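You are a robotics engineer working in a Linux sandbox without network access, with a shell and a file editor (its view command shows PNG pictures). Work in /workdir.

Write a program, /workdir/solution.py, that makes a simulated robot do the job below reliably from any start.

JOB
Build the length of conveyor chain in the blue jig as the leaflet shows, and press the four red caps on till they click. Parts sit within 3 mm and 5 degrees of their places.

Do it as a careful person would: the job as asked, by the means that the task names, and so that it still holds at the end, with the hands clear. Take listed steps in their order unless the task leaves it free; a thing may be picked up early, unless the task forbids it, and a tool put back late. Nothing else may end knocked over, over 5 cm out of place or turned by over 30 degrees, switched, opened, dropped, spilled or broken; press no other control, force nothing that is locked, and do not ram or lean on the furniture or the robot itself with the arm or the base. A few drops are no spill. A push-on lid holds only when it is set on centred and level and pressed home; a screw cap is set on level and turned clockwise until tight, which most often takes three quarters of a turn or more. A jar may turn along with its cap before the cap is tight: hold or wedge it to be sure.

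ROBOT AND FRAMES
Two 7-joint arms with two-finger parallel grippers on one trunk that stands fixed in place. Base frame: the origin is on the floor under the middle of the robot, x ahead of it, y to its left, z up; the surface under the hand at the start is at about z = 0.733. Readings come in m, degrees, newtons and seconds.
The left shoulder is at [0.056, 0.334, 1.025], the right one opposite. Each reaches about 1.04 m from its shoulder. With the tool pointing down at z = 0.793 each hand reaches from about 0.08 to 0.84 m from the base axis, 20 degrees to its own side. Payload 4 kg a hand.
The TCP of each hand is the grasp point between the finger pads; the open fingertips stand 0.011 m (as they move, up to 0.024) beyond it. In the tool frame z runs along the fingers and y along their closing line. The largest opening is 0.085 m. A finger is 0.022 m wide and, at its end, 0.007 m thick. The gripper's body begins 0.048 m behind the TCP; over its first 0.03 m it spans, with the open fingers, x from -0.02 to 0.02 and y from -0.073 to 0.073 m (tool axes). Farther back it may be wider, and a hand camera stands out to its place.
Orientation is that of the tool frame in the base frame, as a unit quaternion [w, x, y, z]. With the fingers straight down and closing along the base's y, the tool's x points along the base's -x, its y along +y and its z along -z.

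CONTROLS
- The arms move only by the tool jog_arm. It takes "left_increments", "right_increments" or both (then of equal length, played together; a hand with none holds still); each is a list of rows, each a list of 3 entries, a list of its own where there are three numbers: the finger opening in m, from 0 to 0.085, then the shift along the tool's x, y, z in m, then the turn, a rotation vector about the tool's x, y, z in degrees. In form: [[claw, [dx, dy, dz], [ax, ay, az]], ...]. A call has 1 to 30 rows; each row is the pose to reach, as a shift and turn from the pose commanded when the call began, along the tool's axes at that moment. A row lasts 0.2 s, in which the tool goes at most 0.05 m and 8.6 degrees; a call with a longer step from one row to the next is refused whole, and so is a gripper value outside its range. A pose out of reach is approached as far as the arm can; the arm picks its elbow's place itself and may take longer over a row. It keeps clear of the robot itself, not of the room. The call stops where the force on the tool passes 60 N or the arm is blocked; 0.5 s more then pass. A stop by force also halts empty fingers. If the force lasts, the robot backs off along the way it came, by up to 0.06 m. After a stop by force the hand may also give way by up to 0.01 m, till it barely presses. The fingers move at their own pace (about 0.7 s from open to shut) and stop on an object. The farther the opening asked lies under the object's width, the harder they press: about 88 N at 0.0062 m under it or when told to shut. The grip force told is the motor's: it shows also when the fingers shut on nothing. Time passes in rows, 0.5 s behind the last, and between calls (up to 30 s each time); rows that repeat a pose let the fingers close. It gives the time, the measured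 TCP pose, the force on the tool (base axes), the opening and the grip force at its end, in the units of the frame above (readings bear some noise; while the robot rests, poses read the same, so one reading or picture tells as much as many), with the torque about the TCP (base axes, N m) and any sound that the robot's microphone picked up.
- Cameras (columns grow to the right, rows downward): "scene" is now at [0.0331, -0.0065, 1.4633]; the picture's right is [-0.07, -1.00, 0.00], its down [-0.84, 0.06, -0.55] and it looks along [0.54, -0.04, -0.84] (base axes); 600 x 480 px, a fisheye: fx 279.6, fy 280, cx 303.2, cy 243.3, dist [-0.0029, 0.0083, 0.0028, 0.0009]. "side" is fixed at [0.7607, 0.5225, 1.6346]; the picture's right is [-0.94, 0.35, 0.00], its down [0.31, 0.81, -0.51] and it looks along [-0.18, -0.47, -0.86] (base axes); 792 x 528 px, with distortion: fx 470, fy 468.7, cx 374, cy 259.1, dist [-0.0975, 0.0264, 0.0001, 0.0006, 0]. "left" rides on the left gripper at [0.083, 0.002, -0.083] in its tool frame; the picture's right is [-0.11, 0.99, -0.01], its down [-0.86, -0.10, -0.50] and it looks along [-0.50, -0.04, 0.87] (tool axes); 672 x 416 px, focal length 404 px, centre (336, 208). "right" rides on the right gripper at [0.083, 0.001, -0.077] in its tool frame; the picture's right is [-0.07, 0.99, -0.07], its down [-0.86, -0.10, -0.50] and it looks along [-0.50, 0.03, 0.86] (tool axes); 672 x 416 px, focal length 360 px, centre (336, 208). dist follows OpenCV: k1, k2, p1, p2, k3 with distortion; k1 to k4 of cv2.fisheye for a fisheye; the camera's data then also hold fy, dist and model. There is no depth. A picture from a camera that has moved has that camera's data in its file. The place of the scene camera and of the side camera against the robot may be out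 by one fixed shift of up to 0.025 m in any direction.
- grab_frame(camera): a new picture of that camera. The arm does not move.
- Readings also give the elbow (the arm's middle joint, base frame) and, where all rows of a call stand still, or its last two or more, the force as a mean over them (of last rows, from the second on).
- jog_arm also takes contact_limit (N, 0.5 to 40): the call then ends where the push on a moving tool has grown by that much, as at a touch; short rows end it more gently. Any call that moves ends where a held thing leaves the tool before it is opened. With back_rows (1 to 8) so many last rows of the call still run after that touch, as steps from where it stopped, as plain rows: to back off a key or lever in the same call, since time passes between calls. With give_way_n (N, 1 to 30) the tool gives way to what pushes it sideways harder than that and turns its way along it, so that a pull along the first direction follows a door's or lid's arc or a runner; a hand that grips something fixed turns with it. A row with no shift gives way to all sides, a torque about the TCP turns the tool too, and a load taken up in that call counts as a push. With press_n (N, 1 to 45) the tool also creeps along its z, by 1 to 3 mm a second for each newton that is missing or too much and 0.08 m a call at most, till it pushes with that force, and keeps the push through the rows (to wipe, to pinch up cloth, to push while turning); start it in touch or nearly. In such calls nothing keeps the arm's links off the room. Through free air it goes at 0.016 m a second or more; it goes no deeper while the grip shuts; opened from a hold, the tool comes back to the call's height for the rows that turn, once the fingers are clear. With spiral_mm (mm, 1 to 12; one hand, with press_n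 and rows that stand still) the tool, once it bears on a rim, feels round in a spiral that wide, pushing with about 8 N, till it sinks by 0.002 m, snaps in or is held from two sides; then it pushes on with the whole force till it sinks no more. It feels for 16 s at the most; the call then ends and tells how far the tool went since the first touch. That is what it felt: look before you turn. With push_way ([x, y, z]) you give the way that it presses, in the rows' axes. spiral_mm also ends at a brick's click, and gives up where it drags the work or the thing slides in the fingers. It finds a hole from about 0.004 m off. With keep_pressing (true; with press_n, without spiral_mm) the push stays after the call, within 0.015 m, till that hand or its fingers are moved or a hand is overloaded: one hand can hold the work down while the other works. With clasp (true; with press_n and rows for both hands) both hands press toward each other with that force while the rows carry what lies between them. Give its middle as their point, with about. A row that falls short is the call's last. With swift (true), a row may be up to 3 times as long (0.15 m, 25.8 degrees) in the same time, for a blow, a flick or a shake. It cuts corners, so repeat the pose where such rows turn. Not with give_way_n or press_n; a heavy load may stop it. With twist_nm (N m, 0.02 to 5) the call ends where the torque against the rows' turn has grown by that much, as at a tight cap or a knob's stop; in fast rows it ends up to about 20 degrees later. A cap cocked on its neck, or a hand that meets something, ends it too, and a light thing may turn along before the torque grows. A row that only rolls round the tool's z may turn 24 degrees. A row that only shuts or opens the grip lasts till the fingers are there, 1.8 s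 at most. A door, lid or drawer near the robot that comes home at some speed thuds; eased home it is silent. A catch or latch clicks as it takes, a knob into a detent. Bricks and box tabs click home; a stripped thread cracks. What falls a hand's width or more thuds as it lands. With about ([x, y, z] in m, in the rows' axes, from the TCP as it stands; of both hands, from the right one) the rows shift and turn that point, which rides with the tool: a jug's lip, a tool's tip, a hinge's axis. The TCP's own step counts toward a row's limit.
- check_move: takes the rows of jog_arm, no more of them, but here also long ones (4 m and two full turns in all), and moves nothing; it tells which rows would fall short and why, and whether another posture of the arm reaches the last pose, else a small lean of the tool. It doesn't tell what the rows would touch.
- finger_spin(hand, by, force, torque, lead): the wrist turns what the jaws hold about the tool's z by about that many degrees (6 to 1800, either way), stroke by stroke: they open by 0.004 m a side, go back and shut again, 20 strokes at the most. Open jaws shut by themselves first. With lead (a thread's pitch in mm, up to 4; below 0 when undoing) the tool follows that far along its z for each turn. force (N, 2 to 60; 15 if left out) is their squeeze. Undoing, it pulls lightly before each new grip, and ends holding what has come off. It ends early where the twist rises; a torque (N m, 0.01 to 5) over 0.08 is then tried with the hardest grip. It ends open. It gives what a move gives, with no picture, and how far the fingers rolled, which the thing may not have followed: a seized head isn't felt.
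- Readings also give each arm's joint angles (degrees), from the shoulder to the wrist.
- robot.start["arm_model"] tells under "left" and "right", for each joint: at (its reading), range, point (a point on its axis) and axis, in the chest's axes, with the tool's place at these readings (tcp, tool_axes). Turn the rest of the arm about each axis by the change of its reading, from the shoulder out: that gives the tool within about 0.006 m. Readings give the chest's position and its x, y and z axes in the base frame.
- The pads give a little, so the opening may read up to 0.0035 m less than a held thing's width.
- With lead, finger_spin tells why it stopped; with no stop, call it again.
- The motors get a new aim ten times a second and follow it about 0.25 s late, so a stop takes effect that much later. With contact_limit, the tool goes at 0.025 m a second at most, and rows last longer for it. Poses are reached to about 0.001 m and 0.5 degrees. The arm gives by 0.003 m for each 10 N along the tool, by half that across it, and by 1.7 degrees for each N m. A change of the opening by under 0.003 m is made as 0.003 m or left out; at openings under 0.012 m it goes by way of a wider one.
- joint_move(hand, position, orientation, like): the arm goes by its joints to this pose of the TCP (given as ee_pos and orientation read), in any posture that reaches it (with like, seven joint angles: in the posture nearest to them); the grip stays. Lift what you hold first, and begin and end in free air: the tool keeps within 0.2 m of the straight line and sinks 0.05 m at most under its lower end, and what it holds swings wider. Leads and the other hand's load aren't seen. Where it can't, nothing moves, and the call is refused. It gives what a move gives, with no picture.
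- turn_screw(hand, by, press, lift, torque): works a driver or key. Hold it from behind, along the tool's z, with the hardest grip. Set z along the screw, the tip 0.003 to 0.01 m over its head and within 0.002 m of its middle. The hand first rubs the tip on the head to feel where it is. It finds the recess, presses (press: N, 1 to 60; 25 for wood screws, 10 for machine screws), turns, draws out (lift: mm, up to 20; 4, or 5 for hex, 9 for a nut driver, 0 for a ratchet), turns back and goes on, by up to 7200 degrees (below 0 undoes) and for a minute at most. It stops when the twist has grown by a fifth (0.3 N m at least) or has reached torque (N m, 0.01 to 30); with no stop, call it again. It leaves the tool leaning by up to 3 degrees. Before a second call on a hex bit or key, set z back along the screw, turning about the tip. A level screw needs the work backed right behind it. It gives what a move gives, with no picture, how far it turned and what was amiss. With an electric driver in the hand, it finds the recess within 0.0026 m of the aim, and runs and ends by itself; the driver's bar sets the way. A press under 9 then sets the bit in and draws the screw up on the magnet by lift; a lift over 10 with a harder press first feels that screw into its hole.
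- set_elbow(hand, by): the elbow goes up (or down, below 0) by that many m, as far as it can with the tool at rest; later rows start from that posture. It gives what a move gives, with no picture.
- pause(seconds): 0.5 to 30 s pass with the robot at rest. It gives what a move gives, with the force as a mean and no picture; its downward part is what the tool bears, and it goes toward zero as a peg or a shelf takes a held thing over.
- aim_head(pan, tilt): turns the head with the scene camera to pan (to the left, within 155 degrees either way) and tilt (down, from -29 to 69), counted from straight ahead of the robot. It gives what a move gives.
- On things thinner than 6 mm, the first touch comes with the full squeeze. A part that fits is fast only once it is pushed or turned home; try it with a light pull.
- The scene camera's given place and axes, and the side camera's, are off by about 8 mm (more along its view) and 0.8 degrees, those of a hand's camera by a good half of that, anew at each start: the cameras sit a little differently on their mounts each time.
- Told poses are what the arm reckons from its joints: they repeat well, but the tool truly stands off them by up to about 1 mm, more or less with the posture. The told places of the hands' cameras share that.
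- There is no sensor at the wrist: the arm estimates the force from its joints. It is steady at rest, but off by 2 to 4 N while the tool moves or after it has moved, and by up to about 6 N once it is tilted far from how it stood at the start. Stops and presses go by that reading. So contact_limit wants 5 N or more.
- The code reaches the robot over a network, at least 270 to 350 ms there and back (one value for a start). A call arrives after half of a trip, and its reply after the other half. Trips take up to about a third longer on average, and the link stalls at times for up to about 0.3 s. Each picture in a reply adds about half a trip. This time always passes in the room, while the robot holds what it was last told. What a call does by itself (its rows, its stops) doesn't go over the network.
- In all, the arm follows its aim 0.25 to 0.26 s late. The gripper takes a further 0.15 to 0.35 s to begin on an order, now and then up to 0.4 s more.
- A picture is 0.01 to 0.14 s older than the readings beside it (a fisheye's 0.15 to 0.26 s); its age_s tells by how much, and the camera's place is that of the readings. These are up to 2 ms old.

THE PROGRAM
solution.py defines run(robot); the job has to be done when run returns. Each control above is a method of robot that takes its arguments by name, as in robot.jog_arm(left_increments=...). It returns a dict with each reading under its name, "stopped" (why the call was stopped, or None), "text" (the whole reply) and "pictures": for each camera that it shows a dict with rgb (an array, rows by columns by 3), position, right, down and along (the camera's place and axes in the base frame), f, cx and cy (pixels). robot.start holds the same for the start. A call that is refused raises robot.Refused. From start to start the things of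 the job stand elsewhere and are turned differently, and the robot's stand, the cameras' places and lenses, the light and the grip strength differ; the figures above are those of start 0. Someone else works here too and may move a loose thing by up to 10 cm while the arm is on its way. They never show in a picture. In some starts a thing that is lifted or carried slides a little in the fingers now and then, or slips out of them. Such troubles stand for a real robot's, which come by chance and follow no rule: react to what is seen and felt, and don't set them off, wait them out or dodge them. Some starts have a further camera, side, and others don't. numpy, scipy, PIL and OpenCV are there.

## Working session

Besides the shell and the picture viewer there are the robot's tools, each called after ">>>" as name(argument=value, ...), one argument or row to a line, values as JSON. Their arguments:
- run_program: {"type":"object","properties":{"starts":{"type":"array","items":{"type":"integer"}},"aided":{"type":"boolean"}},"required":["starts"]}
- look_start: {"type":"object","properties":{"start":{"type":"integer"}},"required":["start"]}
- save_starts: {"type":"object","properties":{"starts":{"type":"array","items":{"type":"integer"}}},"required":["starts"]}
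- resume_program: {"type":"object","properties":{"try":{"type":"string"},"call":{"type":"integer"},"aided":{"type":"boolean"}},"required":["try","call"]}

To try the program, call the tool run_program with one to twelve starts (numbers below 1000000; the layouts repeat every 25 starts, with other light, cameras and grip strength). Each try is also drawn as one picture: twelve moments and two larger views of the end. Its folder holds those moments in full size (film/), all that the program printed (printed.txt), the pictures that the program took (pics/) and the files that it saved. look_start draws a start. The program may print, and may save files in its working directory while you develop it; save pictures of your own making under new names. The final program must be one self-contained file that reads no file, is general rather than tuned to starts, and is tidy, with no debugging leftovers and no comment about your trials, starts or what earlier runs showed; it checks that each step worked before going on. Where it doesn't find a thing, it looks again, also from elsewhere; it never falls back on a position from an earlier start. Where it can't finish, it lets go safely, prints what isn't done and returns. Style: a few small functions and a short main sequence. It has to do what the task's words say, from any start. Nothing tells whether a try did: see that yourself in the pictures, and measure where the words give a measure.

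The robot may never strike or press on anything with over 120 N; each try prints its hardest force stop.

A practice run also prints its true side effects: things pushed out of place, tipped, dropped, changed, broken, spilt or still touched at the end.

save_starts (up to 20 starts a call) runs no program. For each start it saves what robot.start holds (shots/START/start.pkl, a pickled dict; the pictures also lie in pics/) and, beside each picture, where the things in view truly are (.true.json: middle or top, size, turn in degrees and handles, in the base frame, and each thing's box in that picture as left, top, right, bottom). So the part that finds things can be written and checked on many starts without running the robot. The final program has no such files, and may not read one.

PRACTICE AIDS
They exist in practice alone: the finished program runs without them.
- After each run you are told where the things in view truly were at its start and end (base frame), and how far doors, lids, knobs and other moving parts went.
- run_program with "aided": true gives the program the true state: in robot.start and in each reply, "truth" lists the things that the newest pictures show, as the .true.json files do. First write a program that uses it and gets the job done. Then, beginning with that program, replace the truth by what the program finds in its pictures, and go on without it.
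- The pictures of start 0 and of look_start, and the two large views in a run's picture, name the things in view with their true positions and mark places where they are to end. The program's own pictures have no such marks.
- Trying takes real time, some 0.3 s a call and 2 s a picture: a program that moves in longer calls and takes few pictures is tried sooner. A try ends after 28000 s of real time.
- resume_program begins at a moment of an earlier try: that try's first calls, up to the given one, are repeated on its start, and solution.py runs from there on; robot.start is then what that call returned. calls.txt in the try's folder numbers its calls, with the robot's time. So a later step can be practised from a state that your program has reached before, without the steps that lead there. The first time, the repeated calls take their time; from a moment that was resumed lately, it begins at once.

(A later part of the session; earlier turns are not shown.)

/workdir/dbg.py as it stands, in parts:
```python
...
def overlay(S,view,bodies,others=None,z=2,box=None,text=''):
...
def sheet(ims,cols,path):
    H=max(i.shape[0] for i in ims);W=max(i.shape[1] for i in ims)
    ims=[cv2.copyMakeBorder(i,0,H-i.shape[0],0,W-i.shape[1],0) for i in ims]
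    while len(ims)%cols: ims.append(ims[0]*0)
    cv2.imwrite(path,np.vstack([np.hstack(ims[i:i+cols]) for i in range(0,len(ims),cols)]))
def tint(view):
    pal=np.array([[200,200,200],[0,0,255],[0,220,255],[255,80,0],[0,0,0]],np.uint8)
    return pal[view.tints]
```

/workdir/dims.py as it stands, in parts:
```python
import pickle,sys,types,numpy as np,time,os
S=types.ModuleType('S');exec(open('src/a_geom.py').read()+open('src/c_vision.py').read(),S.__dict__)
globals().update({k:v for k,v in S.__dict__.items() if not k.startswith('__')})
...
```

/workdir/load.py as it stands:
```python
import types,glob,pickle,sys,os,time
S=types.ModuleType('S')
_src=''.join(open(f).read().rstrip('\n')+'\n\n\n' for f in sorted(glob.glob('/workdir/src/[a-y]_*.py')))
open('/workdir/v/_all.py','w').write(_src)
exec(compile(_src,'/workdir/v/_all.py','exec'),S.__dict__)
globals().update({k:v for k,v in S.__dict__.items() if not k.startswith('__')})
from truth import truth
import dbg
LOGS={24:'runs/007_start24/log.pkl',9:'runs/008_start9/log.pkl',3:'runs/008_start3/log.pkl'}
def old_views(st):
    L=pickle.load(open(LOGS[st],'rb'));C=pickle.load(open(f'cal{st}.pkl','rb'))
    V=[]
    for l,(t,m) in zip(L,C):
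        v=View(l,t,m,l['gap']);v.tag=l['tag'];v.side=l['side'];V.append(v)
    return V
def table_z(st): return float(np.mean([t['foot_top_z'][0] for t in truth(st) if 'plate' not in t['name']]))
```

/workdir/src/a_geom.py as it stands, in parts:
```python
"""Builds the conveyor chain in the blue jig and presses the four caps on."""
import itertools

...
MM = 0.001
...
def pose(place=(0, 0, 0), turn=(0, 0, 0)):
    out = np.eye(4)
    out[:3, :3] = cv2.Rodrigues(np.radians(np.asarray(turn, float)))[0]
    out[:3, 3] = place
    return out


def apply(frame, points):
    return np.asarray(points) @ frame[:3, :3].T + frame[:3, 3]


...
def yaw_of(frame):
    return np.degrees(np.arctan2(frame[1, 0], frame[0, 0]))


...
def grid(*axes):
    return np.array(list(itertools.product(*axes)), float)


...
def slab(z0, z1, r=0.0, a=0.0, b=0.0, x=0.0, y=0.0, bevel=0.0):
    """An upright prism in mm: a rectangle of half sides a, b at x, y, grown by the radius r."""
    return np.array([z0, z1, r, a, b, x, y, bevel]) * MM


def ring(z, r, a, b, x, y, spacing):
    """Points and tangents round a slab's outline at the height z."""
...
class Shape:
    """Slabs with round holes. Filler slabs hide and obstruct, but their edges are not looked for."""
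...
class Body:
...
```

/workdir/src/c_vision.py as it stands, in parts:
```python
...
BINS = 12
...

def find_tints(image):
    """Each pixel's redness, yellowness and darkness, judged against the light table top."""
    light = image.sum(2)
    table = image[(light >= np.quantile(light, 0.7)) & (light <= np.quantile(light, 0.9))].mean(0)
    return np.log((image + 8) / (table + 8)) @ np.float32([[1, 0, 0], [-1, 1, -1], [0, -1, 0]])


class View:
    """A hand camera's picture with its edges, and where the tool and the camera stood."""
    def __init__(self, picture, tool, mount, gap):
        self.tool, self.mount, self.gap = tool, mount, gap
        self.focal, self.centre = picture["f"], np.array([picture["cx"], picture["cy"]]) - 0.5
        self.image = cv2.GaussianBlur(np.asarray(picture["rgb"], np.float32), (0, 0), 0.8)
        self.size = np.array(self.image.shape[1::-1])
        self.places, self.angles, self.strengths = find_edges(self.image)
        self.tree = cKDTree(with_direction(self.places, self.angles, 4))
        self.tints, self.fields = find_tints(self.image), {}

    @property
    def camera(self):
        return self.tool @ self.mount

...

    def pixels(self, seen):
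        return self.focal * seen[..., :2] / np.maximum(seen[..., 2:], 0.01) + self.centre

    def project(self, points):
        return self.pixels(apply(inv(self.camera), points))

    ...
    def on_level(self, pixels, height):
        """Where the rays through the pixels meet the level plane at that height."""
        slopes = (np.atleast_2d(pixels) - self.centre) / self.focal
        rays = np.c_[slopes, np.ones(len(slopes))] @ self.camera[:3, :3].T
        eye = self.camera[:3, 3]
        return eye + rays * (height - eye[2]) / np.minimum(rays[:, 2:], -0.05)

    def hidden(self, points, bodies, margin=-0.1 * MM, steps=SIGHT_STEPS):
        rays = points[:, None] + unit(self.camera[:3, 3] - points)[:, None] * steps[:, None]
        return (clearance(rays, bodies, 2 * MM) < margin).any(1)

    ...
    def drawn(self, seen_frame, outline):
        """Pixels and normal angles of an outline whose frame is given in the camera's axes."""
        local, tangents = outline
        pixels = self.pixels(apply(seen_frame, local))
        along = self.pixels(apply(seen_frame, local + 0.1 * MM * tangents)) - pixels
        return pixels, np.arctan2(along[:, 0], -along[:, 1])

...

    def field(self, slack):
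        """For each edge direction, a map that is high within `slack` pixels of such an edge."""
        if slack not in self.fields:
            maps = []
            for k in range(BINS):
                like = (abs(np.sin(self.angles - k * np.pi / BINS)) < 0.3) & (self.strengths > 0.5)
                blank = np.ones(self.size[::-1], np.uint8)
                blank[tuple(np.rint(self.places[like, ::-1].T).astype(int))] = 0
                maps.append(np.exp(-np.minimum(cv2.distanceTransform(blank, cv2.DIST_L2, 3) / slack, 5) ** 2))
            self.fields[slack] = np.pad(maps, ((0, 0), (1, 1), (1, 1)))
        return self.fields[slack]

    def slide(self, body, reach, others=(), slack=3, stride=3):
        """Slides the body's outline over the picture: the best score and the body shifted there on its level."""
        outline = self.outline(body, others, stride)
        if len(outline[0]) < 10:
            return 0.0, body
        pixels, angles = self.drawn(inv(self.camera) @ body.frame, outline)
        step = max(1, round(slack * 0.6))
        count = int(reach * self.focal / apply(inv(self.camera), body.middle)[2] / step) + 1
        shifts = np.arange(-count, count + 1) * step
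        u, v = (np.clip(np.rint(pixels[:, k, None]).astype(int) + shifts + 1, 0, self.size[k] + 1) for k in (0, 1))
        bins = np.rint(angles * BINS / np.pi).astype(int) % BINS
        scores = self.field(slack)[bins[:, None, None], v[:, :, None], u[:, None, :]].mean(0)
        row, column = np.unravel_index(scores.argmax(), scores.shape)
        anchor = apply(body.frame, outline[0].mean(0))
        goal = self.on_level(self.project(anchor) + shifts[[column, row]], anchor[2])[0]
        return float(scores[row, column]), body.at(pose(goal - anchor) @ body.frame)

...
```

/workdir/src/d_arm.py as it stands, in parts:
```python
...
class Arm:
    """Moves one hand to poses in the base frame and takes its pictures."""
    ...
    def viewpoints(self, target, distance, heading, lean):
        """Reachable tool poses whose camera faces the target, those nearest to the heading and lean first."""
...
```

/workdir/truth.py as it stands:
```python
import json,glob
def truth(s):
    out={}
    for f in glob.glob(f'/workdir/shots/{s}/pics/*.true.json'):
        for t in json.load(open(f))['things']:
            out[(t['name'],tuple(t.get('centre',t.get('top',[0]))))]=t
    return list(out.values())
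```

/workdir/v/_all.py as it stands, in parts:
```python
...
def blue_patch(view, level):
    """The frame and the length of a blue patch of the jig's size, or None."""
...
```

>>> run_program(
  starts=[0,1,2,4,5,6,7,8],
)

```text
start 0: the program ran to its end; ended at 133 s after 57 calls; force stops 0; side effects: none; picture: runs/009_start0/film.png
truly, at the start (base frame, m): pin link middle [0.659, 0.066, 0.755], turned -178.0 degrees; pin link middle [0.484, 0.171, 0.755], turned -118.0 degrees; bush link middle [0.42, 0.002, 0.745], turned -77.0 degrees; bush link middle [0.621, 0.264, 0.745], turned 86.0 degrees; bush link middle [0.721, 0.412, 0.745], turned 120.0 degrees; chain roller middle [0.432, 0.317, 0.741], turned 61.0 degrees; chain roller middle [0.719, 0.012, 0.741], turned 110.0 degrees; chain roller middle [0.636, 0.012, 0.741], turned 17.0 degrees; chain roller middle [0.504, -0.108, 0.741], turned 62.0 degrees; chain roller middle [0.678, 0.158, 0.741], turned -160.0 degrees; chain roller middle [0.406, -0.152, 0.741], turned 20.0 degrees; inner plate middle [0.544, -0.278, 0.752], turned -68.0 degrees; inner plate middle [0.599, -0.279, 0.752], turned 81.0 degrees; inner plate middle [0.714, -0.281, 0.752], turned 107.0 degrees; outer plate middle [0.649, -0.283, 0.752], turned -92.0 degrees; outer plate middle [0.765, -0.284, 0.752], turned -84.0 degrees
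truly, at the end (base frame, m): pin link middle [0.659, 0.066, 0.755], turned -178.0 degrees; pin link middle [0.484, 0.171, 0.755], turned -118.0 degrees; bush link middle [0.42, 0.002, 0.745], turned -77.0 degrees; bush link middle [0.621, 0.264, 0.745], turned 86.0 degrees; bush link middle [0.721, 0.412, 0.745], turned 120.0 degrees; chain roller middle [0.432, 0.317, 0.741], turned 61.0 degrees; chain roller middle [0.719, 0.012, 0.741], turned 110.0 degrees; chain roller middle [0.636, 0.012, 0.741], turned 17.0 degrees; chain roller middle [0.504, -0.108, 0.741], turned 62.0 degrees; chain roller middle [0.678, 0.158, 0.741], turned -160.0 degrees; chain roller middle [0.406, -0.152, 0.741], turned 20.0 degrees; inner plate middle [0.544, -0.278, 0.752], turned -68.0 degrees; inner plate middle [0.599, -0.279, 0.752], turned 81.0 degrees; inner plate middle [0.714, -0.281, 0.752], turned 107.0 degrees; outer plate middle [0.649, -0.283, 0.752], turned -92.0 degrees; outer plate middle [0.765, -0.284, 0.752], turned -84.0 degrees
[True, True, True] 79.7
[True, True, True] 132.8
real 85 cpu 4

start 1: the program ran to its end; ended at 121 s after 49 calls; force stops 0; side effects: none; picture: runs/009_start1/film.png
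truly, at the start (base frame, m): pin link middle [0.578, 0.193, 0.749], turned 175.0 degrees; pin link middle [0.665, 0.178, 0.749], turned 125.0 degrees; bush link middle [0.536, 0.055, 0.738], turned -118.0 degrees; bush link middle [0.693, 0.272, 0.738], turned 136.0 degrees; bush link middle [0.851, 0.297, 0.738], turned -81.0 degrees; chain roller middle [0.451, -0.105, 0.733], turned 107.0 degrees; chain roller middle [0.71, -0.165, 0.733], turned -100.0 degrees; chain roller middle [0.69, 0.052, 0.733], turned 99.0 degrees; chain roller middle [0.716, -0.097, 0.733], turned -64.0 degrees; chain roller middle [0.759, -0.044, 0.733], turned 111.0 degrees; inner plate middle [0.486, -0.393, 0.743], turned 95.0 degrees; inner plate middle [0.554, -0.391, 0.743], turned -98.0 degrees; inner plate middle [0.747, -0.392, 0.743], turned 84.0 degrees; outer plate middle [0.678, -0.389, 0.743], turned 84.0 degrees; outer plate middle [0.616, -0.399, 0.743], turned -87.0 degrees; retaining cap middle [0.81, -0.076, 0.732], turned 67.0 degrees
truly, at the end (base frame, m): pin link middle [0.578, 0.193, 0.749], turned 175.0 degrees; pin link middle [0.665, 0.178, 0.749], turned 125.0 degrees; bush link middle [0.536, 0.055, 0.738], turned -118.0 degrees; bush link middle [0.693, 0.272, 0.738], turned 136.0 degrees; bush link middle [0.851, 0.297, 0.738], turned -81.0 degrees; chain roller middle [0.451, -0.105, 0.733], turned 107.0 degrees; chain roller middle [0.71, -0.165, 0.733], turned -100.0 degrees; chain roller middle [0.69, 0.052, 0.733], turned 99.0 degrees; chain roller middle [0.716, -0.097, 0.733], turned -64.0 degrees; chain roller middle [0.949, -0.317, 0.733], turned -126.0 degrees; chain roller middle [0.759, -0.044, 0.733], turned 111.0 degrees; inner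 plate middle [0.486, -0.393, 0.743], turned 95.0 degrees; inner plate middle [0.554, -0.391, 0.743], turned -98.0 degrees; inner plate middle [0.747, -0.392, 0.743], turned 84.0 degrees; outer plate middle [0.678, -0.389, 0.743], turned 84.0 degrees; outer plate middle [0.616, -0.399, 0.743], turned -87.0 degrees
[True, True, True] 67.3
[True, True, True] 120.5
real 78 cpu 4

start 2: the program ran to its end; ended at 134 s after 54 calls; force stops 0; side effects: none; picture: runs/009_start2/film.png
truly, at the start (base frame, m): pin link middle [0.378, 0.065, 0.753], turned -141.0 degrees; pin link middle [0.519, 0.187, 0.753], turned -135.0 degrees; bush link middle [0.725, 0.008, 0.743], turned 14.0 degrees; bush link middle [0.696, 0.092, 0.743], turned 151.0 degrees; bush link middle [0.711, 0.261, 0.743], turned -74.0 degrees; chain roller middle [0.448, -0.029, 0.739], turned -123.0 degrees; chain roller middle [0.416, -0.091, 0.739], turned -79.0 degrees; chain roller middle [0.772, 0.155, 0.739], turned 24.0 degrees; chain roller middle [0.745, -0.05, 0.739], turned 118.0 degrees; chain roller middle [0.701, 0.168, 0.739], turned 114.0 degrees; chain roller middle [0.536, -0.081, 0.739], turned 105.0 degrees; inner plate middle [0.488, -0.268, 0.748], turned -117.0 degrees; inner plate middle [0.719, -0.305, 0.748], turned -104.0 degrees; inner plate middle [0.605, -0.289, 0.748], turned 103.0 degrees; outer plate middle [0.66, -0.305, 0.748], turned 92.0 degrees; outer plate middle [0.546, -0.284, 0.748], turned -110.0 degrees
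truly, at the end (base frame, m): pin link middle [0.378, 0.065, 0.753], turned -141.0 degrees; pin link middle [0.519, 0.187, 0.753], turned -135.0 degrees; bush link middle [0.725, 0.008, 0.743], turned 14.0 degrees; bush link middle [0.696, 0.092, 0.743], turned 151.0 degrees; bush link middle [0.711, 0.261, 0.743], turned -74.0 degrees; chain roller middle [0.448, -0.029, 0.739], turned -123.0 degrees; chain roller middle [0.416, -0.091, 0.739], turned -79.0 degrees; chain roller middle [0.772, 0.155, 0.739], turned 24.0 degrees; chain roller middle [0.745, -0.05, 0.739], turned 118.0 degrees; chain roller middle [0.701, 0.168, 0.739], turned 114.0 degrees; chain roller middle [0.536, -0.081, 0.739], turned 105.0 degrees; inner plate middle [0.488, -0.268, 0.748], turned -117.0 degrees; inner plate middle [0.719, -0.305, 0.748], turned -104.0 degrees; inner plate middle [0.605, -0.289, 0.748], turned 103.0 degrees; outer plate middle [0.66, -0.305, 0.748], turned 92.0 degrees; outer plate middle [0.546, -0.284, 0.748], turned -110.0 degrees
[True, True, True] 80.8
[True, True, True] 133.9
real 84 cpu 4

start 4: the program ran to its end; ended at 124 s after 49 calls; force stops 0; side effects: none; picture: runs/009_start4/film.png
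truly, at the start (base frame, m): pin link middle [0.387, 0.204, 0.744], turned -102.0 degrees; pin link middle [0.542, 0.207, 0.744], turned -141.0 degrees; bush link middle [0.81, 0.374, 0.734], turned -157.0 degrees; bush link middle [0.543, 0.295, 0.734], turned -100.0 degrees; bush link middle [0.721, 0.345, 0.734], turned 102.0 degrees; chain roller middle [0.632, 0.166, 0.729], turned 166.0 degrees; chain roller middle [0.781, 0.269, 0.729], turned -126.0 degrees; chain roller middle [0.739, -0.084, 0.729], turned 78.0 degrees; chain roller middle [0.536, -0.182, 0.729], turned 12.0 degrees; chain roller middle [0.652, -0.086, 0.729], turned -96.0 degrees; chain roller middle [0.525, 0.028, 0.729], turned -145.0 degrees; inner plate middle [0.59, -0.321, 0.74], turned -75.0 degrees; inner plate middle [0.649, -0.307, 0.74], turned 101.0 degrees; inner plate middle [0.768, -0.278, 0.74], turned -75.0 degrees; outer plate middle [0.709, -0.292, 0.74], turned -79.0 degrees; outer plate middle [0.826, -0.259, 0.74], turned 107.0 degrees
truly, at the end (base frame, m): pin link middle [0.387, 0.204, 0.744], turned -102.0 degrees; pin link middle [0.542, 0.207, 0.744], turned -141.0 degrees; bush link middle [0.81, 0.374, 0.734], turned -157.0 degrees; bush link middle [0.543, 0.295, 0.734], turned -100.0 degrees; bush link middle [0.721, 0.345, 0.734], turned 102.0 degrees; chain roller middle [0.632, 0.166, 0.729], turned 166.0 degrees; chain roller middle [0.781, 0.269, 0.729], turned -126.0 degrees; chain roller middle [0.739, -0.084, 0.729], turned 78.0 degrees; chain roller middle [0.536, -0.182, 0.729], turned 12.0 degrees; chain roller middle [0.652, -0.086, 0.729], turned -96.0 degrees; chain roller middle [0.525, 0.028, 0.729], turned -145.0 degrees; inner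 plate middle [0.59, -0.321, 0.74], turned -75.0 degrees; inner plate middle [0.649, -0.307, 0.74], turned 101.0 degrees; inner plate middle [0.768, -0.278, 0.74], turned -75.0 degrees; outer plate middle [0.709, -0.292, 0.74], turned -79.0 degrees; outer plate middle [0.826, -0.259, 0.74], turned 107.0 degrees
[True, True, True] 66.7
[True, True, True] 123.9
real 82 cpu 4

start 5: the program ran to its end; ended at 136 s after 56 calls; force stops 0; side effects: none; picture: runs/009_start5/film.png
truly, at the start (base frame, m): pin link middle [0.418, 0.164, 0.745], turned -82.0 degrees; pin link middle [0.592, 0.29, 0.745], turned 170.0 degrees; bush link middle [0.733, 0.153, 0.735], turned -90.0 degrees; bush link middle [0.749, -0.288, 0.735], turned -30.0 degrees; bush link middle [0.858, 0.265, 0.735], turned -86.0 degrees; chain roller middle [0.582, 0.143, 0.73], turned -74.0 degrees; chain roller middle [0.522, -0.095, 0.73], turned 96.0 degrees; chain roller middle [0.419, 0.077, 0.73], turned -96.0 degrees; chain roller middle [0.908, 0.166, 0.73], turned -89.0 degrees; chain roller middle [0.503, -0.022, 0.73], turned -24.0 degrees; chain roller middle [0.642, -0.249, 0.73], turned 58.0 degrees; inner plate middle [0.662, -0.407, 0.74], turned -76.0 degrees; inner plate middle [0.539, -0.376, 0.74], turned 71.0 degrees; inner plate middle [0.6, -0.392, 0.74], turned 78.0 degrees; outer plate middle [0.484, -0.365, 0.74], turned -75.0 degrees; outer plate middle [0.714, -0.414, 0.74], turned -84.0 degrees
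truly, at the end (base frame, m): pin link middle [0.418, 0.164, 0.745], turned -82.0 degrees; pin link middle [0.592, 0.29, 0.745], turned 170.0 degrees; bush link middle [0.733, 0.153, 0.735], turned -90.0 degrees; bush link middle [0.749, -0.288, 0.735], turned -30.0 degrees; bush link middle [0.858, 0.265, 0.735], turned -86.0 degrees; chain roller middle [0.582, 0.143, 0.73], turned -74.0 degrees; chain roller middle [0.522, -0.095, 0.73], turned 96.0 degrees; chain roller middle [0.419, 0.077, 0.73], turned -96.0 degrees; chain roller middle [0.908, 0.166, 0.73], turned -89.0 degrees; chain roller middle [0.503, -0.022, 0.73], turned -24.0 degrees; chain roller middle [0.642, -0.249, 0.73], turned 58.0 degrees; inner plate middle [0.662, -0.407, 0.74], turned -76.0 degrees; inner plate middle [0.539, -0.376, 0.74], turned 71.0 degrees; inner plate middle [0.6, -0.392, 0.74], turned 78.0 degrees; outer plate middle [0.484, -0.365, 0.74], turned -75.0 degrees; outer plate middle [0.714, -0.414, 0.74], turned -84.0 degrees
[True, True, True] 83.0
[True, True, True] 136.1
real 86 cpu 4

start 6: the program ran to its end; ended at 115 s after 50 calls; force stops 0; side effects: none; picture: runs/009_start6/film.png
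truly, at the start (base frame, m): pin link middle [0.701, 0.307, 0.744], turned -2.0 degrees; pin link middle [0.816, 0.173, 0.744], turned -6.0 degrees; bush link middle [0.682, 0.177, 0.735], turned 137.0 degrees; bush link middle [0.378, 0.067, 0.735], turned -27.0 degrees; bush link middle [0.676, -0.137, 0.735], turned -87.0 degrees; chain roller middle [0.755, -0.21, 0.73], turned -127.0 degrees; chain roller middle [0.883, 0.248, 0.73], turned -39.0 degrees; chain roller middle [0.498, -0.075, 0.73], turned 7.0 degrees; chain roller middle [0.447, -0.131, 0.73], turned -127.0 degrees; chain roller middle [0.645, -0.256, 0.73], turned 158.0 degrees; chain roller middle [0.727, -0.023, 0.73], turned -102.0 degrees; inner plate middle [0.507, -0.318, 0.739], turned 67.0 degrees; inner plate middle [0.662, -0.406, 0.739], turned -118.0 degrees; inner plate middle [0.56, -0.349, 0.739], turned -114.0 degrees; outer plate middle [0.717, -0.445, 0.739], turned -152.0 degrees; outer plate middle [0.606, -0.376, 0.739], turned 35.0 degrees
truly, at the end (base frame, m): pin link middle [0.701, 0.307, 0.744], turned -2.0 degrees; pin link middle [0.816, 0.173, 0.744], turned -6.0 degrees; bush link middle [0.682, 0.177, 0.735], turned 137.0 degrees; bush link middle [0.378, 0.067, 0.735], turned -27.0 degrees; bush link middle [0.676, -0.137, 0.735], turned -87.0 degrees; chain roller middle [0.755, -0.21, 0.73], turned -127.0 degrees; chain roller middle [0.883, 0.248, 0.73], turned -39.0 degrees; chain roller middle [0.498, -0.075, 0.73], turned 7.0 degrees; chain roller middle [0.447, -0.131, 0.73], turned -127.0 degrees; chain roller middle [0.645, -0.256, 0.73], turned 158.0 degrees; chain roller middle [0.727, -0.023, 0.73], turned -102.0 degrees; inner plate middle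 [0.507, -0.318, 0.739], turned 67.0 degrees; inner plate middle [0.662, -0.406, 0.739], turned -118.0 degrees; inner plate middle [0.56, -0.349, 0.739], turned -114.0 degrees; outer plate middle [0.717, -0.445, 0.739], turned -152.0 degrees; outer plate middle [0.606, -0.376, 0.739], turned 35.0 degrees
[True, True, True] 60.3
[True, True, True] 114.7
real 74 cpu 4

start 7: the program ran to its end; ended at 132 s after 53 calls; force stops 0; side effects: none; picture: runs/009_start7/film.png
truly, at the start (base frame, m): pin link middle [0.507, 0.254, 0.761], turned 179.0 degrees; pin link middle [0.581, 0.365, 0.761], turned 173.0 degrees; bush link middle [0.674, 0.248, 0.751], turned -149.0 degrees; bush link middle [0.686, 0.403, 0.751], turned -113.0 degrees; bush link middle [0.576, 0.268, 0.751], turned -73.0 degrees; chain roller middle [0.704, 0.197, 0.746], turned -35.0 degrees; chain roller middle [0.835, 0.273, 0.746], turned 62.0 degrees; chain roller middle [0.574, -0.032, 0.746], turned -116.0 degrees; chain roller middle [0.736, 0.109, 0.746], turned -43.0 degrees; chain roller middle [0.57, -0.13, 0.746], turned 13.0 degrees; chain roller middle [0.831, -0.065, 0.746], turned 93.0 degrees; inner plate middle [0.614, -0.253, 0.756], turned 94.0 degrees; inner plate middle [0.669, -0.256, 0.756], turned 91.0 degrees; inner plate middle [0.724, -0.251, 0.756], turned -108.0 degrees; outer plate middle [0.78, -0.257, 0.756], turned 102.0 degrees; outer plate middle [0.838, -0.253, 0.756], turned 93.0 degrees
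truly, at the end (base frame, m): pin link middle [0.507, 0.254, 0.761], turned 179.0 degrees; pin link middle [0.581, 0.365, 0.761], turned 173.0 degrees; bush link middle [0.674, 0.248, 0.751], turned -149.0 degrees; bush link middle [0.686, 0.403, 0.751], turned -113.0 degrees; bush link middle [0.576, 0.268, 0.751], turned -73.0 degrees; chain roller middle [0.704, 0.197, 0.746], turned -35.0 degrees; chain roller middle [0.835, 0.273, 0.746], turned 62.0 degrees; chain roller middle [0.574, -0.032, 0.746], turned -116.0 degrees; chain roller middle [0.736, 0.109, 0.746], turned -43.0 degrees; chain roller middle [0.57, -0.13, 0.746], turned 13.0 degrees; chain roller middle [0.831, -0.065, 0.746], turned 93.0 degrees; inner plate middle [0.614, -0.253, 0.756], turned 94.0 degrees; inner plate middle [0.669, -0.256, 0.756], turned 91.0 degrees; inner plate middle [0.724, -0.251, 0.756], turned -108.0 degrees; outer plate middle [0.78, -0.257, 0.756], turned 102.0 degrees; outer plate middle [0.838, -0.253, 0.756], turned 93.0 degrees
[True, True, True] 77.3
[True, True, True] 131.4
real 80 cpu 4

start 8: the program crashed; ended at 90 s after 38 calls; force stops 0; side effects: none; picture: runs/009_start8/film.png
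truly, at the start (base frame, m): pin link middle [0.421, 0.008, 0.752], turned 66.0 degrees; pin link middle [0.419, 0.148, 0.752], turned 177.0 degrees; bush link middle [0.747, 0.108, 0.743], turned 117.0 degrees; bush link middle [0.775, 0.018, 0.743], turned 142.0 degrees; bush link middle [0.913, 0.101, 0.743], turned 132.0 degrees; chain roller middle [0.772, -0.113, 0.738], turned -48.0 degrees; chain roller middle [0.768, -0.242, 0.738], turned -1.0 degrees; chain roller middle [0.465, -0.04, 0.738], turned -138.0 degrees; chain roller middle [0.404, -0.188, 0.738], turned 76.0 degrees; chain roller middle [0.702, -0.059, 0.738], turned -2.0 degrees; chain roller middle [0.487, -0.223, 0.738], turned -180.0 degrees; inner plate middle [0.513, -0.436, 0.749], turned 65.0 degrees; inner plate middle [0.565, -0.452, 0.749], turned -114.0 degrees; inner plate middle [0.729, -0.496, 0.749], turned 60.0 degrees; outer plate middle [0.667, -0.48, 0.749], turned -106.0 degrees; outer plate middle [0.62, -0.463, 0.749], turned 71.0 degrees
truly, at the end (base frame, m): pin link middle [0.421, 0.008, 0.752], turned 66.0 degrees; pin link middle [0.419, 0.148, 0.752], turned 177.0 degrees; bush link middle [0.747, 0.108, 0.743], turned 117.0 degrees; bush link middle [0.775, 0.018, 0.743], turned 142.0 degrees; bush link middle [0.913, 0.101, 0.743], turned 132.0 degrees; chain roller middle [0.772, -0.113, 0.738], turned -48.0 degrees; chain roller middle [0.768, -0.242, 0.738], turned -1.0 degrees; chain roller middle [0.465, -0.04, 0.738], turned -138.0 degrees; chain roller middle [0.404, -0.188, 0.738], turned 76.0 degrees; chain roller middle [0.702, -0.059, 0.738], turned -2.0 degrees; chain roller middle [0.487, -0.223, 0.738], turned -180.0 degrees; inner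 plate middle [0.513, -0.436, 0.749], turned 65.0 degrees; inner plate middle [0.565, -0.452, 0.749], turned -114.0 degrees; inner plate middle [0.729, -0.496, 0.749], turned 60.0 degrees; outer plate middle [0.667, -0.48, 0.749], turned -106.0 degrees; outer plate middle [0.62, -0.463, 0.749], turned 71.0 degrees
[True, True, True] 64.9
real 60 cpu 4
Traceback (most recent call last):
  File "solution.py", line 626, in run
    try: _run(robot)
         ~~~~^^^^^^^
  File "solution.py", line 603, in run
    ok+=[cal.add(arm,look(arm,J+(-.01,.02*o,.015),.23,10*o,45))]
                     ~~~~^^^^^^^^^^^^^^^^^^^^^^^^^^^^^^^^^^^^^
  File "solution.py", line 595, in look
    arm.travel(arm.viewpoints(*a)[0]);return arm.look()
    ~~~~~~~~~~^^^^^^^^^^^^^^^^^^^^^^^
  File "solution.py", line 507, in travel
    self.reply = self.robot.joint_move(hand=self.side, position=stop[:3, 3].tolist(),
                 ~~~~~~~~~~~~~~~~~~~~~^^^^^^^^^^^^^^^^^^^^^^^^^^^^^^^^^^^^^^^^^^^^^^^
Refused: it found no way there; nothing moved
```

```bash
cd /workdir && tail -6 runs/009_start8/calls.txt | cut -c1-330; cat >> load.py <<'EOF'
import json
def run_log(d): return pickle.load(open(f'/workdir/runs/{d}/log.pkl','rb'))
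def run_views(d,which=None,final=True):
    L=run_log(d);cal=[e for e in L if e['t']=='cal'];E=[e for e in L if e['t']=='view']
    F=[f for f in sorted(glob.glob(f'/workdir/runs/{d}/pics/*.png'),key=lambda f:int(os.path.basename(f).split('_')[0])) if not os.path.basename(f).startswith('000_')][-len(E):]
    V=[]
    for i,(e,f) in enumerate(zip(E,F)):
        if which is not None and i not in which: continue
        v=View(dict(e['pic'],rgb=cv2.imread(f)[...,::-1]),e['tool'],cal[0]['mounts'][e['side']] if cal and final else e['mount'],e['gap']);v.side=e['side'];v.no=i;v.file=f;V.append(v)
    return V,(cal[0] if cal else None)
EOF
cat > t2.py <<'EOF'
from load import *
ims=[]
for st in(1,4,5):
    V,c=run_views(f'009_start{st}');print(st,c['scale'],c['jig'][:3,3],table_z(st))
    ims+=[dbg.overlay(S,V[i],[],z=.55,text=f'{st} {i}') for i in(3,4,8,9,10)]
dbg.sheet(ims,5,'v/a.png')
EOF
python3 t2.py; ls runs/009_start8/film
```

```text
32 77.9 s joint_move
33 81.7 s joint_move
34 83.1 s pause
35 83.5 s grab_frame
36 87.0 s joint_move
37 89.9 s joint_move
1 1.046491109765585 [ 0.62460295 -0.07973249  0.72417072] 0.7249999999999999
4 0.9717162853289104 [0.57822123 0.01171871 0.72187609] 0.7219999999999999
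5 0.9606732022340678 [ 0.6054062  -0.10107265  0.721838  ] 0.723
00_0s.png
01_8s.png
02_24s.png
03_30s.png
04_39s.png
05_46s.png
06_59s.png
07_65s.png
08_71s.png
09_78s.png
10_90s.png
11_90s.png
```

View /workdir/v/a.png

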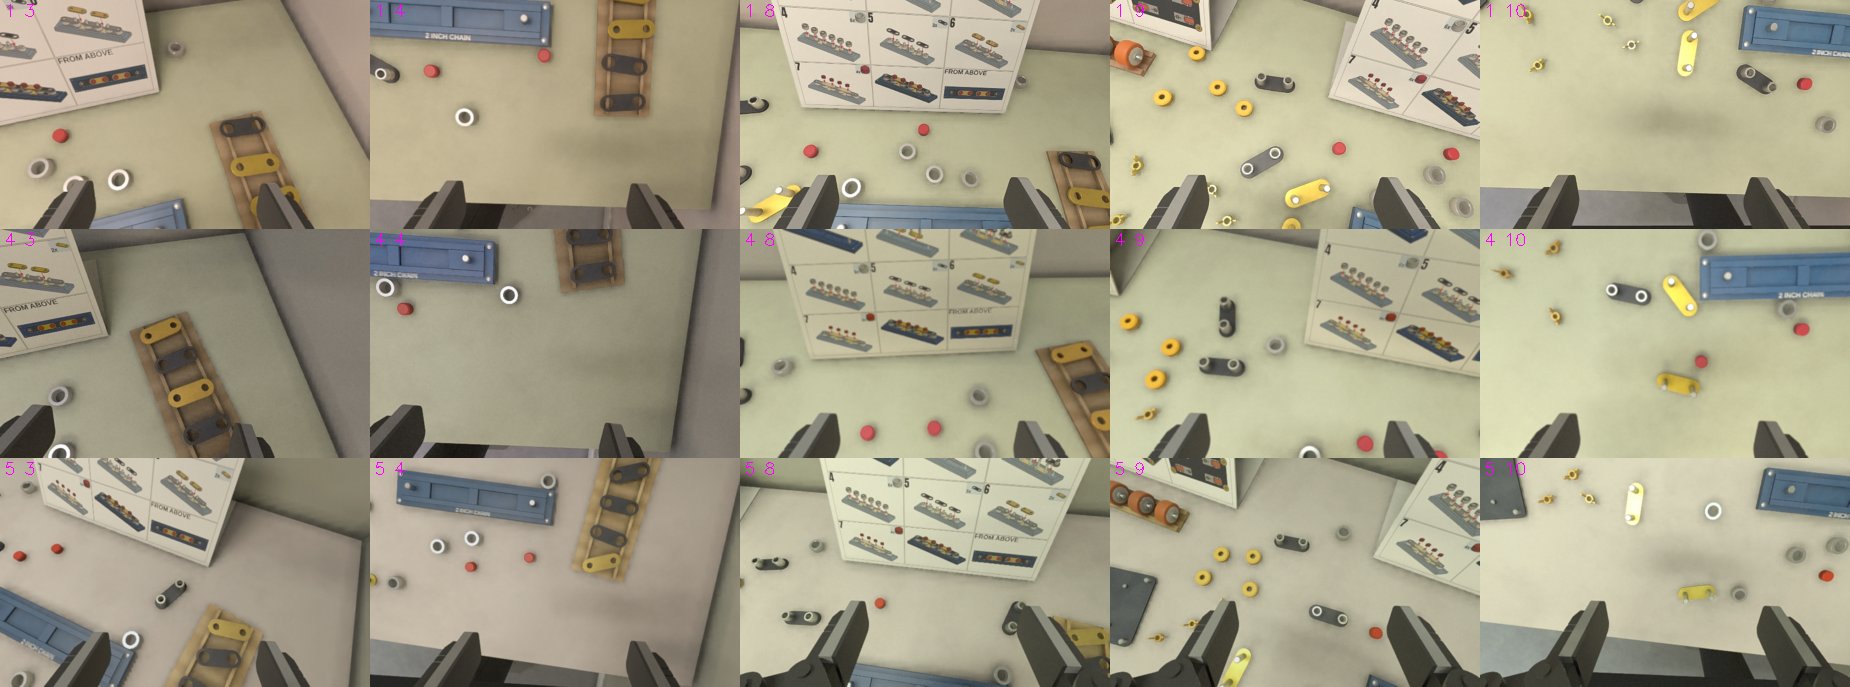

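View /workdir/runs/009_start8/film.png

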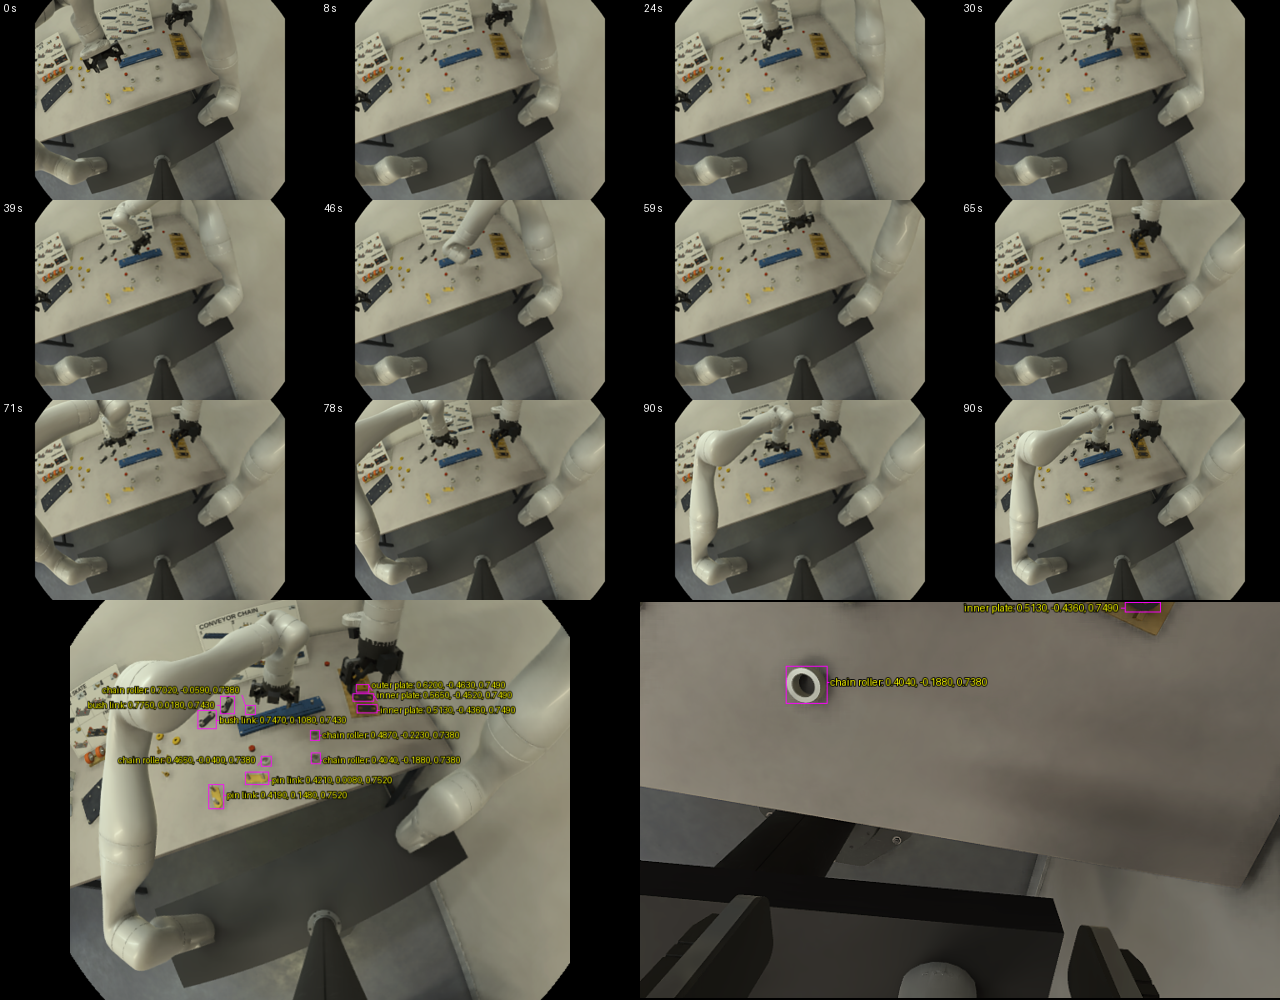

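```bash
cd /workdir && python3 - <<'EOF'
s=open('src/c_vision.py').read()
i=s.index('    def field(self');j=s.index('    def slide(')
s=s[:i]+s[j:]
s=s.replace('''def find_tints(''','''def edge_maps(places, angles, size, slack):
    """For each edge direction, a map that is high within `slack` cells of such an edge and nil at its border."""
    maps, cells = np.zeros((BINS, size[1], size[0]), np.float32), np.rint(places).astype(int)
    inside = np.all((cells >= 0) & (cells < size), axis=1)
    for k in range(BINS):
        blank = np.ones(maps.shape[1:], np.uint8)
        blank[tuple(cells[inside & (abs(np.sin(angles - k * np.pi / BINS)) < 0.3), ::-1].T)] = 0
        distance = cv2.distanceTransform(blank, cv2.DIST_L2, 3)[1:-1, 1:-1]
        maps[k, 1:-1, 1:-1] = np.exp(-np.minimum(distance / slack, 5) ** 2)
    return maps


def normal_angles(tangents):
    return np.arctan2(tangents[:, 0], -tangents[:, 1])


def bins_of(angles):
    return np.rint(angles * BINS / np.pi).astype(int) % BINS


def find_tints(''')
s=s.replace("        self.tints, self.fields = find_tints(self.image), {}\n","        self.tints = find_tints(self.image)\n")
s=s.replace('''    def pixels(self, seen):''','''    @functools.cached_property
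    def maps(self):
        strong = self.strengths > 0.5
        return edge_maps(self.places[strong], self.angles[strong], self.size, 3)

    def pixels(self, seen):''')
s=s.replace('''        along = self.pixels(apply(seen_frame, local + 0.1 * MM * tangents)) - pixels
        return pixels, np.arctan2(along[:, 0], -along[:, 1])''','''        return pixels, normal_angles(self.pixels(apply(seen_frame, local + 0.1 * MM * tangents)) - pixels)''')
s=s.replace("others=(), slack=3, stride=3)","others=(), stride=3)")
i=s.index('        step = max(1, round(slack');j=s.index('        row, column = np.unravel_index')
s=s[:i]+'''        count = int(reach * self.focal / apply(inv(self.camera), body.middle)[2] / 2) + 1
        shifts = 2 * np.arange(-count, count + 1)
        u, v = (np.clip(np.rint(pixels[:, k, None]).astype(int) + shifts, 0, self.size[k] - 1) for k in (0, 1))
        scores = self.maps[bins_of(angles)[:, None, None], v[:, :, None], u[:, None, :]].mean(0)
'''+s[j:]
s=s.replace('''    def hidden(self''','''    def tint(self, points):
        u, v = np.clip(np.rint(self.project(points)).astype(int), 0, self.size - 1).T
        return np.median(self.tints[v, u], axis=0)

    def hidden(self''')
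s+='''

class Plan:
    """A view's edges as seen from above, for finding level outlines anywhere on the table."""
    CELL, RIM = 1.5 * MM, 36

    def __init__(self, view, level, low, high):
        self.eye, self.level = view.camera[:3, 3], level
        corners = view.on_level(grid((0, view.size[0]), (0, view.size[1])), level)[:, :2]
        self.low = np.maximum(corners.min(0), low) - self.RIM * self.CELL
        size = np.maximum((np.minimum(corners.max(0), high) - self.low) / self.CELL + self.RIM, 2 * self.RIM + 1)
        places = view.on_level(view.places, level)
        ahead = view.on_level(view.places + np.c_[-np.sin(view.angles), np.cos(view.angles)], level)
        self.maps = edge_maps((places[:, :2] - self.low) / self.CELL, normal_angles(ahead - places),
                              size.astype(int), 1.7)

    def search(self, rings, height, yaws, least):
        """Where the rings, at that height over the table, meet edges: (place, yaw) pairs, the best first."""
        points, tangents = map(np.vstack, zip(*(ring(0, r, a, 0, 0, 0, 4 * MM) for r, a in rings)))
        zoom = (self.eye[2] - self.level) / (self.eye[2] - self.level - height)
        rows, columns = np.subtract(self.maps.shape[1:], 2 * self.RIM)
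        scores = np.zeros((len(yaws), rows, columns), np.float32)
        for score, turn in zip(scores, (pose(turn=(0, 0, yaw)) for yaw in yaws)):
            cells = np.rint(apply(turn, points) * zoom / self.CELL).astype(int) + self.RIM
            for k, (u, v, _) in zip(bins_of(normal_angles(apply(turn, tangents))), np.clip(cells, 0, 2 * self.RIM)):
                score += self.maps[k, v:v + rows, u:u + columns]
        best = scores.max(0)
        peaks = np.argwhere((best > least * len(points)) & (best == cv2.dilate(best, np.ones((13, 13)))))
        return [(self.eye + (np.r_[self.low + np.array([u, v]) * self.CELL, self.level] - self.eye) / zoom,
                 yaws[scores[:, v, u].argmax()]) for v, u in sorted(peaks, key=lambda peak: -best[tuple(peak)])]
'''
open('src/c_vision.py','w').write(s)
s=open('src/a_geom.py').read().replace("import itertools","import functools\nimport itertools");open('src/a_geom.py','w').write(s)
EOF
cat > t2.py <<'EOF'
from load import *
st=pickle.load(open('shots/8/start.pkl','rb'));rb=types.SimpleNamespace(start=st);a=Arm(rb,'left')
V,_=run_views('009_start8',[0]);fr,ln=blue_patch(V[0],.73);J=fr[:3,3];T=a.viewpoints(J+(-.01,.02,.015),.23,10,45)[0];print(J,'wrist',apply(T,(0,0,-a.linkage.lengths[2])),a.linkage.lengths)
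# leaflet
def leaf(W,m,h,b):
    return Shape([slab(0,0,a=W/2,b=200,y=200)]+[slab(0,0,a=(W/2-m)/3,b=1.5*h,y=b+1.5*h),slab(0,0,a=W/2-m,b=h/2,y=b+1.5*h)],spacing=5)
ims=[]
for st in(0,1,2,4,5,6,7):
    V,c=run_views(f'009_start{st}',[3,8,9]);v=V[1];tz=c['jig'][2,3];t=time.time()
    best=max(((*v.slide(Body('leaflet',leaf(W,10,.2*W,10),pose((.87,c['jig'][1,3],tz),(0,0,yaw-90))@pose(turn=(70,0,0))),.15),W) for W in range(420,521,10) for yaw in np.arange(-15,15.1,1.5)),key=lambda r:r[0])
    b=best[1];x0=np.array([best[2],10,.2*best[2],10.])
    def f(x,ret=False):
        bb=Body('leaflet',leaf(*x[:4]),b.frame@pose(turn=(-70,0,0))@pose((x[4]*MM,x[5]*MM,0),(0,0,x[6]/4))@pose(turn=(70+x[7]/2,0,0)))
        if ret: return bb
        o=0
        for w in V:
            px,an=w.drawn(inv(w.camera)@bb.frame,(bb.shape.points,bb.shape.tangents));k=w.inside(px);px=np.rint(px[k]).astype(int)
            o+=w.maps[bins_of(an[k]),px[:,1],px[:,0]].mean() if k.any() else 0
        return -o
    from scipy.optimize import minimize
    x=np.r_[x0,0,0,0,0]
    for _ in range(2): x=minimize(f,x,method='Nelder-Mead',options=dict(initial_simplex=np.vstack([x,x+4*np.eye(8)]),maxfev=600)).x
    bb=f(x,True);print(st,round(c['scale'],3),round(best[0],2),round(f(x),2),x[:4].round(1),'lean',round(20-x[7]/2,1),bb.frame[:2,3].round(3),round(yaw_of(bb.frame)+90,1),c['jig'][:2,3].round(3))
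    ims.append(dbg.overlay(S,v,[bb],z=.6))
dbg.sheet(ims,4,'v/a.png')
EOF
python3 t2.py
```

```text
[ 0.620803   -0.14911307  0.73      ] wrist [ 0.33032146 -0.21508061  1.0657729 ] [0.42072477 0.31441482 0.30950027]
0 0.959 0.7 -2.36 [462.7  20.6  98.1   0.7] lean 25.7 [0.828 0.063] 5.3 [0.575 0.039]
1 1.046 0.63 -2.22 [475.5  14.9  98.2   2.6] lean 23.8 [ 0.866 -0.039] 1.2 [ 0.625 -0.08 ]
2 0.952 0.71 -2.2 [454.5  13.8  94.   10.5] lean 20.8 [ 0.864 -0.034] 3.7 [ 0.606 -0.052]
4 0.972 0.7 -2.21 [413.2  12.1  82.9   6. ] lean 27.7 [0.821 0.029] 5.4 [0.578 0.012]
5 0.961 0.59 -1.79 [477.9  16.6  97.1  11.9] lean 19.9 [ 0.857 -0.099] -5.5 [ 0.605 -0.101]
6 0.978 0.6 -2.34 [452.8  20.   93.   10.1] lean 22.1 [ 0.873 -0.054] -7.0 [ 0.619 -0.044]
7 1.008 0.59 -2.23 [422.7   5.2  88.   13.6] lean 19.4 [0.897 0.024] 11.7 [0.664 0.033]
```

View /workdir/v/a.png

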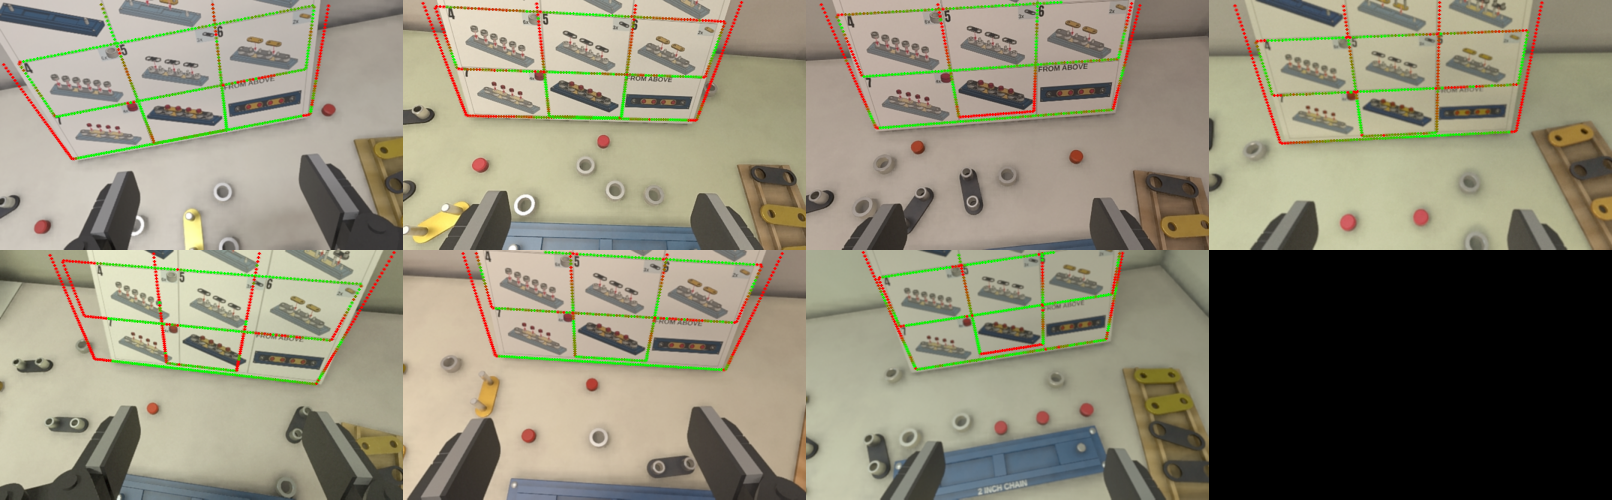

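```bash
cd /workdir && cat > t2.py <<'EOF'
from load import *
def leaf(W,m,h,b):
    return Shape([slab(0,0,a=W/2,b=200,y=200)]+[slab(0,0,a=(W/2-m)/3,b=1.5*h,y=b+1.5*h),slab(0,0,a=W/2-m,b=h/2,y=b+1.5*h)],spacing=5)
ims=[]
for st in(0,1,2,4,5,6,7):
    V,c=run_views(f'009_start{st}',[3,8,9]);v=V[1];tz=c['jig'][2,3];t=time.time()
    best=max(((*v.slide(Body('leaflet',leaf(W,10,.205*W,10),pose((c['jig'][0,3],c['jig'][1,3],tz),(0,0,yaw-90))@pose((0,.245,0),turn=(60,0,0))),.05),W) for W in range(380,481,10) for yaw in np.arange(-15,15.1,1.5)),key=lambda r:r[0])
    b=best[1];x0=np.array([best[2],10,.205*best[2],10.])
    def f(x,ret=False):
        bb=Body('leaflet',leaf(*x[:4]),b.frame@pose(turn=(-60,0,0))@pose((x[4]*MM,x[5]*MM,0),(0,0,x[6]/4))@pose(turn=(60+x[7]/2,0,0)))
        if ret: return bb
        o=0
        for w in V:
            px,an=w.drawn(inv(w.camera)@bb.frame,(bb.shape.points,bb.shape.tangents));k=w.inside(px);px=np.rint(px[k]).astype(int)
            o+=w.maps[bins_of(an[k]),px[:,1],px[:,0]].mean() if k.any() else 0
        return -o
    from scipy.optimize import minimize
    x=np.r_[x0,0,0,0,0]
    for _ in range(2): x=minimize(f,x,method='Nelder-Mead',options=dict(initial_simplex=np.vstack([x,x+4*np.eye(8)]),maxfev=600)).x
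    bb=f(x,True);print(st,round(c['scale'],3),round(best[0],2),round(f(x),2),x[:4].round(1),'lean',round(30-x[7]/2,1),bb.frame[:2,3].round(3),round(yaw_of(bb.frame)+90,1),apply(inv(bb.frame@pose(turn=(-60-x[7]/2,0,0))),c['jig'][:3,3]).round(3))
    ims.append(dbg.overlay(S,v,[bb],z=.6))
dbg.sheet(ims,4,'v/a.png')
EOF
python3 t2.py
```

```text
0 0.959 0.88 -2.72 [443.7  10.8  94.4   9.5] lean 28.9 [0.821 0.063] 5.3 [ 0.001 -0.248  0.   ]
1 1.046 0.84 -2.82 [448.3  11.2  95.3  10. ] lean 27.4 [ 0.859 -0.039] 0.6 [ 0.038 -0.235  0.   ]
2 0.952 0.84 -2.79 [446.7  10.6  94.4   8.8] lean 26.5 [ 0.856 -0.037] 3.7 [-0.   -0.25  0.  ]
4 0.972 0.82 -2.79 [390.6   7.9  82.4   8.9] lean 29.0 [0.82 0.03] 5.3 [-0.004 -0.242  0.   ]
5 0.961 0.88 -2.78 [442.6  11.3  92.4  10.2] lean 27.6 [ 0.855 -0.124] -5.3 [-0.   -0.25  0.  ]
6 0.978 0.84 -2.76 [430.9  10.5  88.8  11.9] lean 28.9 [ 0.871 -0.055] -6.8 [ 0.019 -0.251  0.   ]
7 1.008 0.82 -2.64 [443.   12.5  91.5   7.3] lean 31.6 [0.89  0.021] 12.0 [-0.059 -0.219  0.   ]
```

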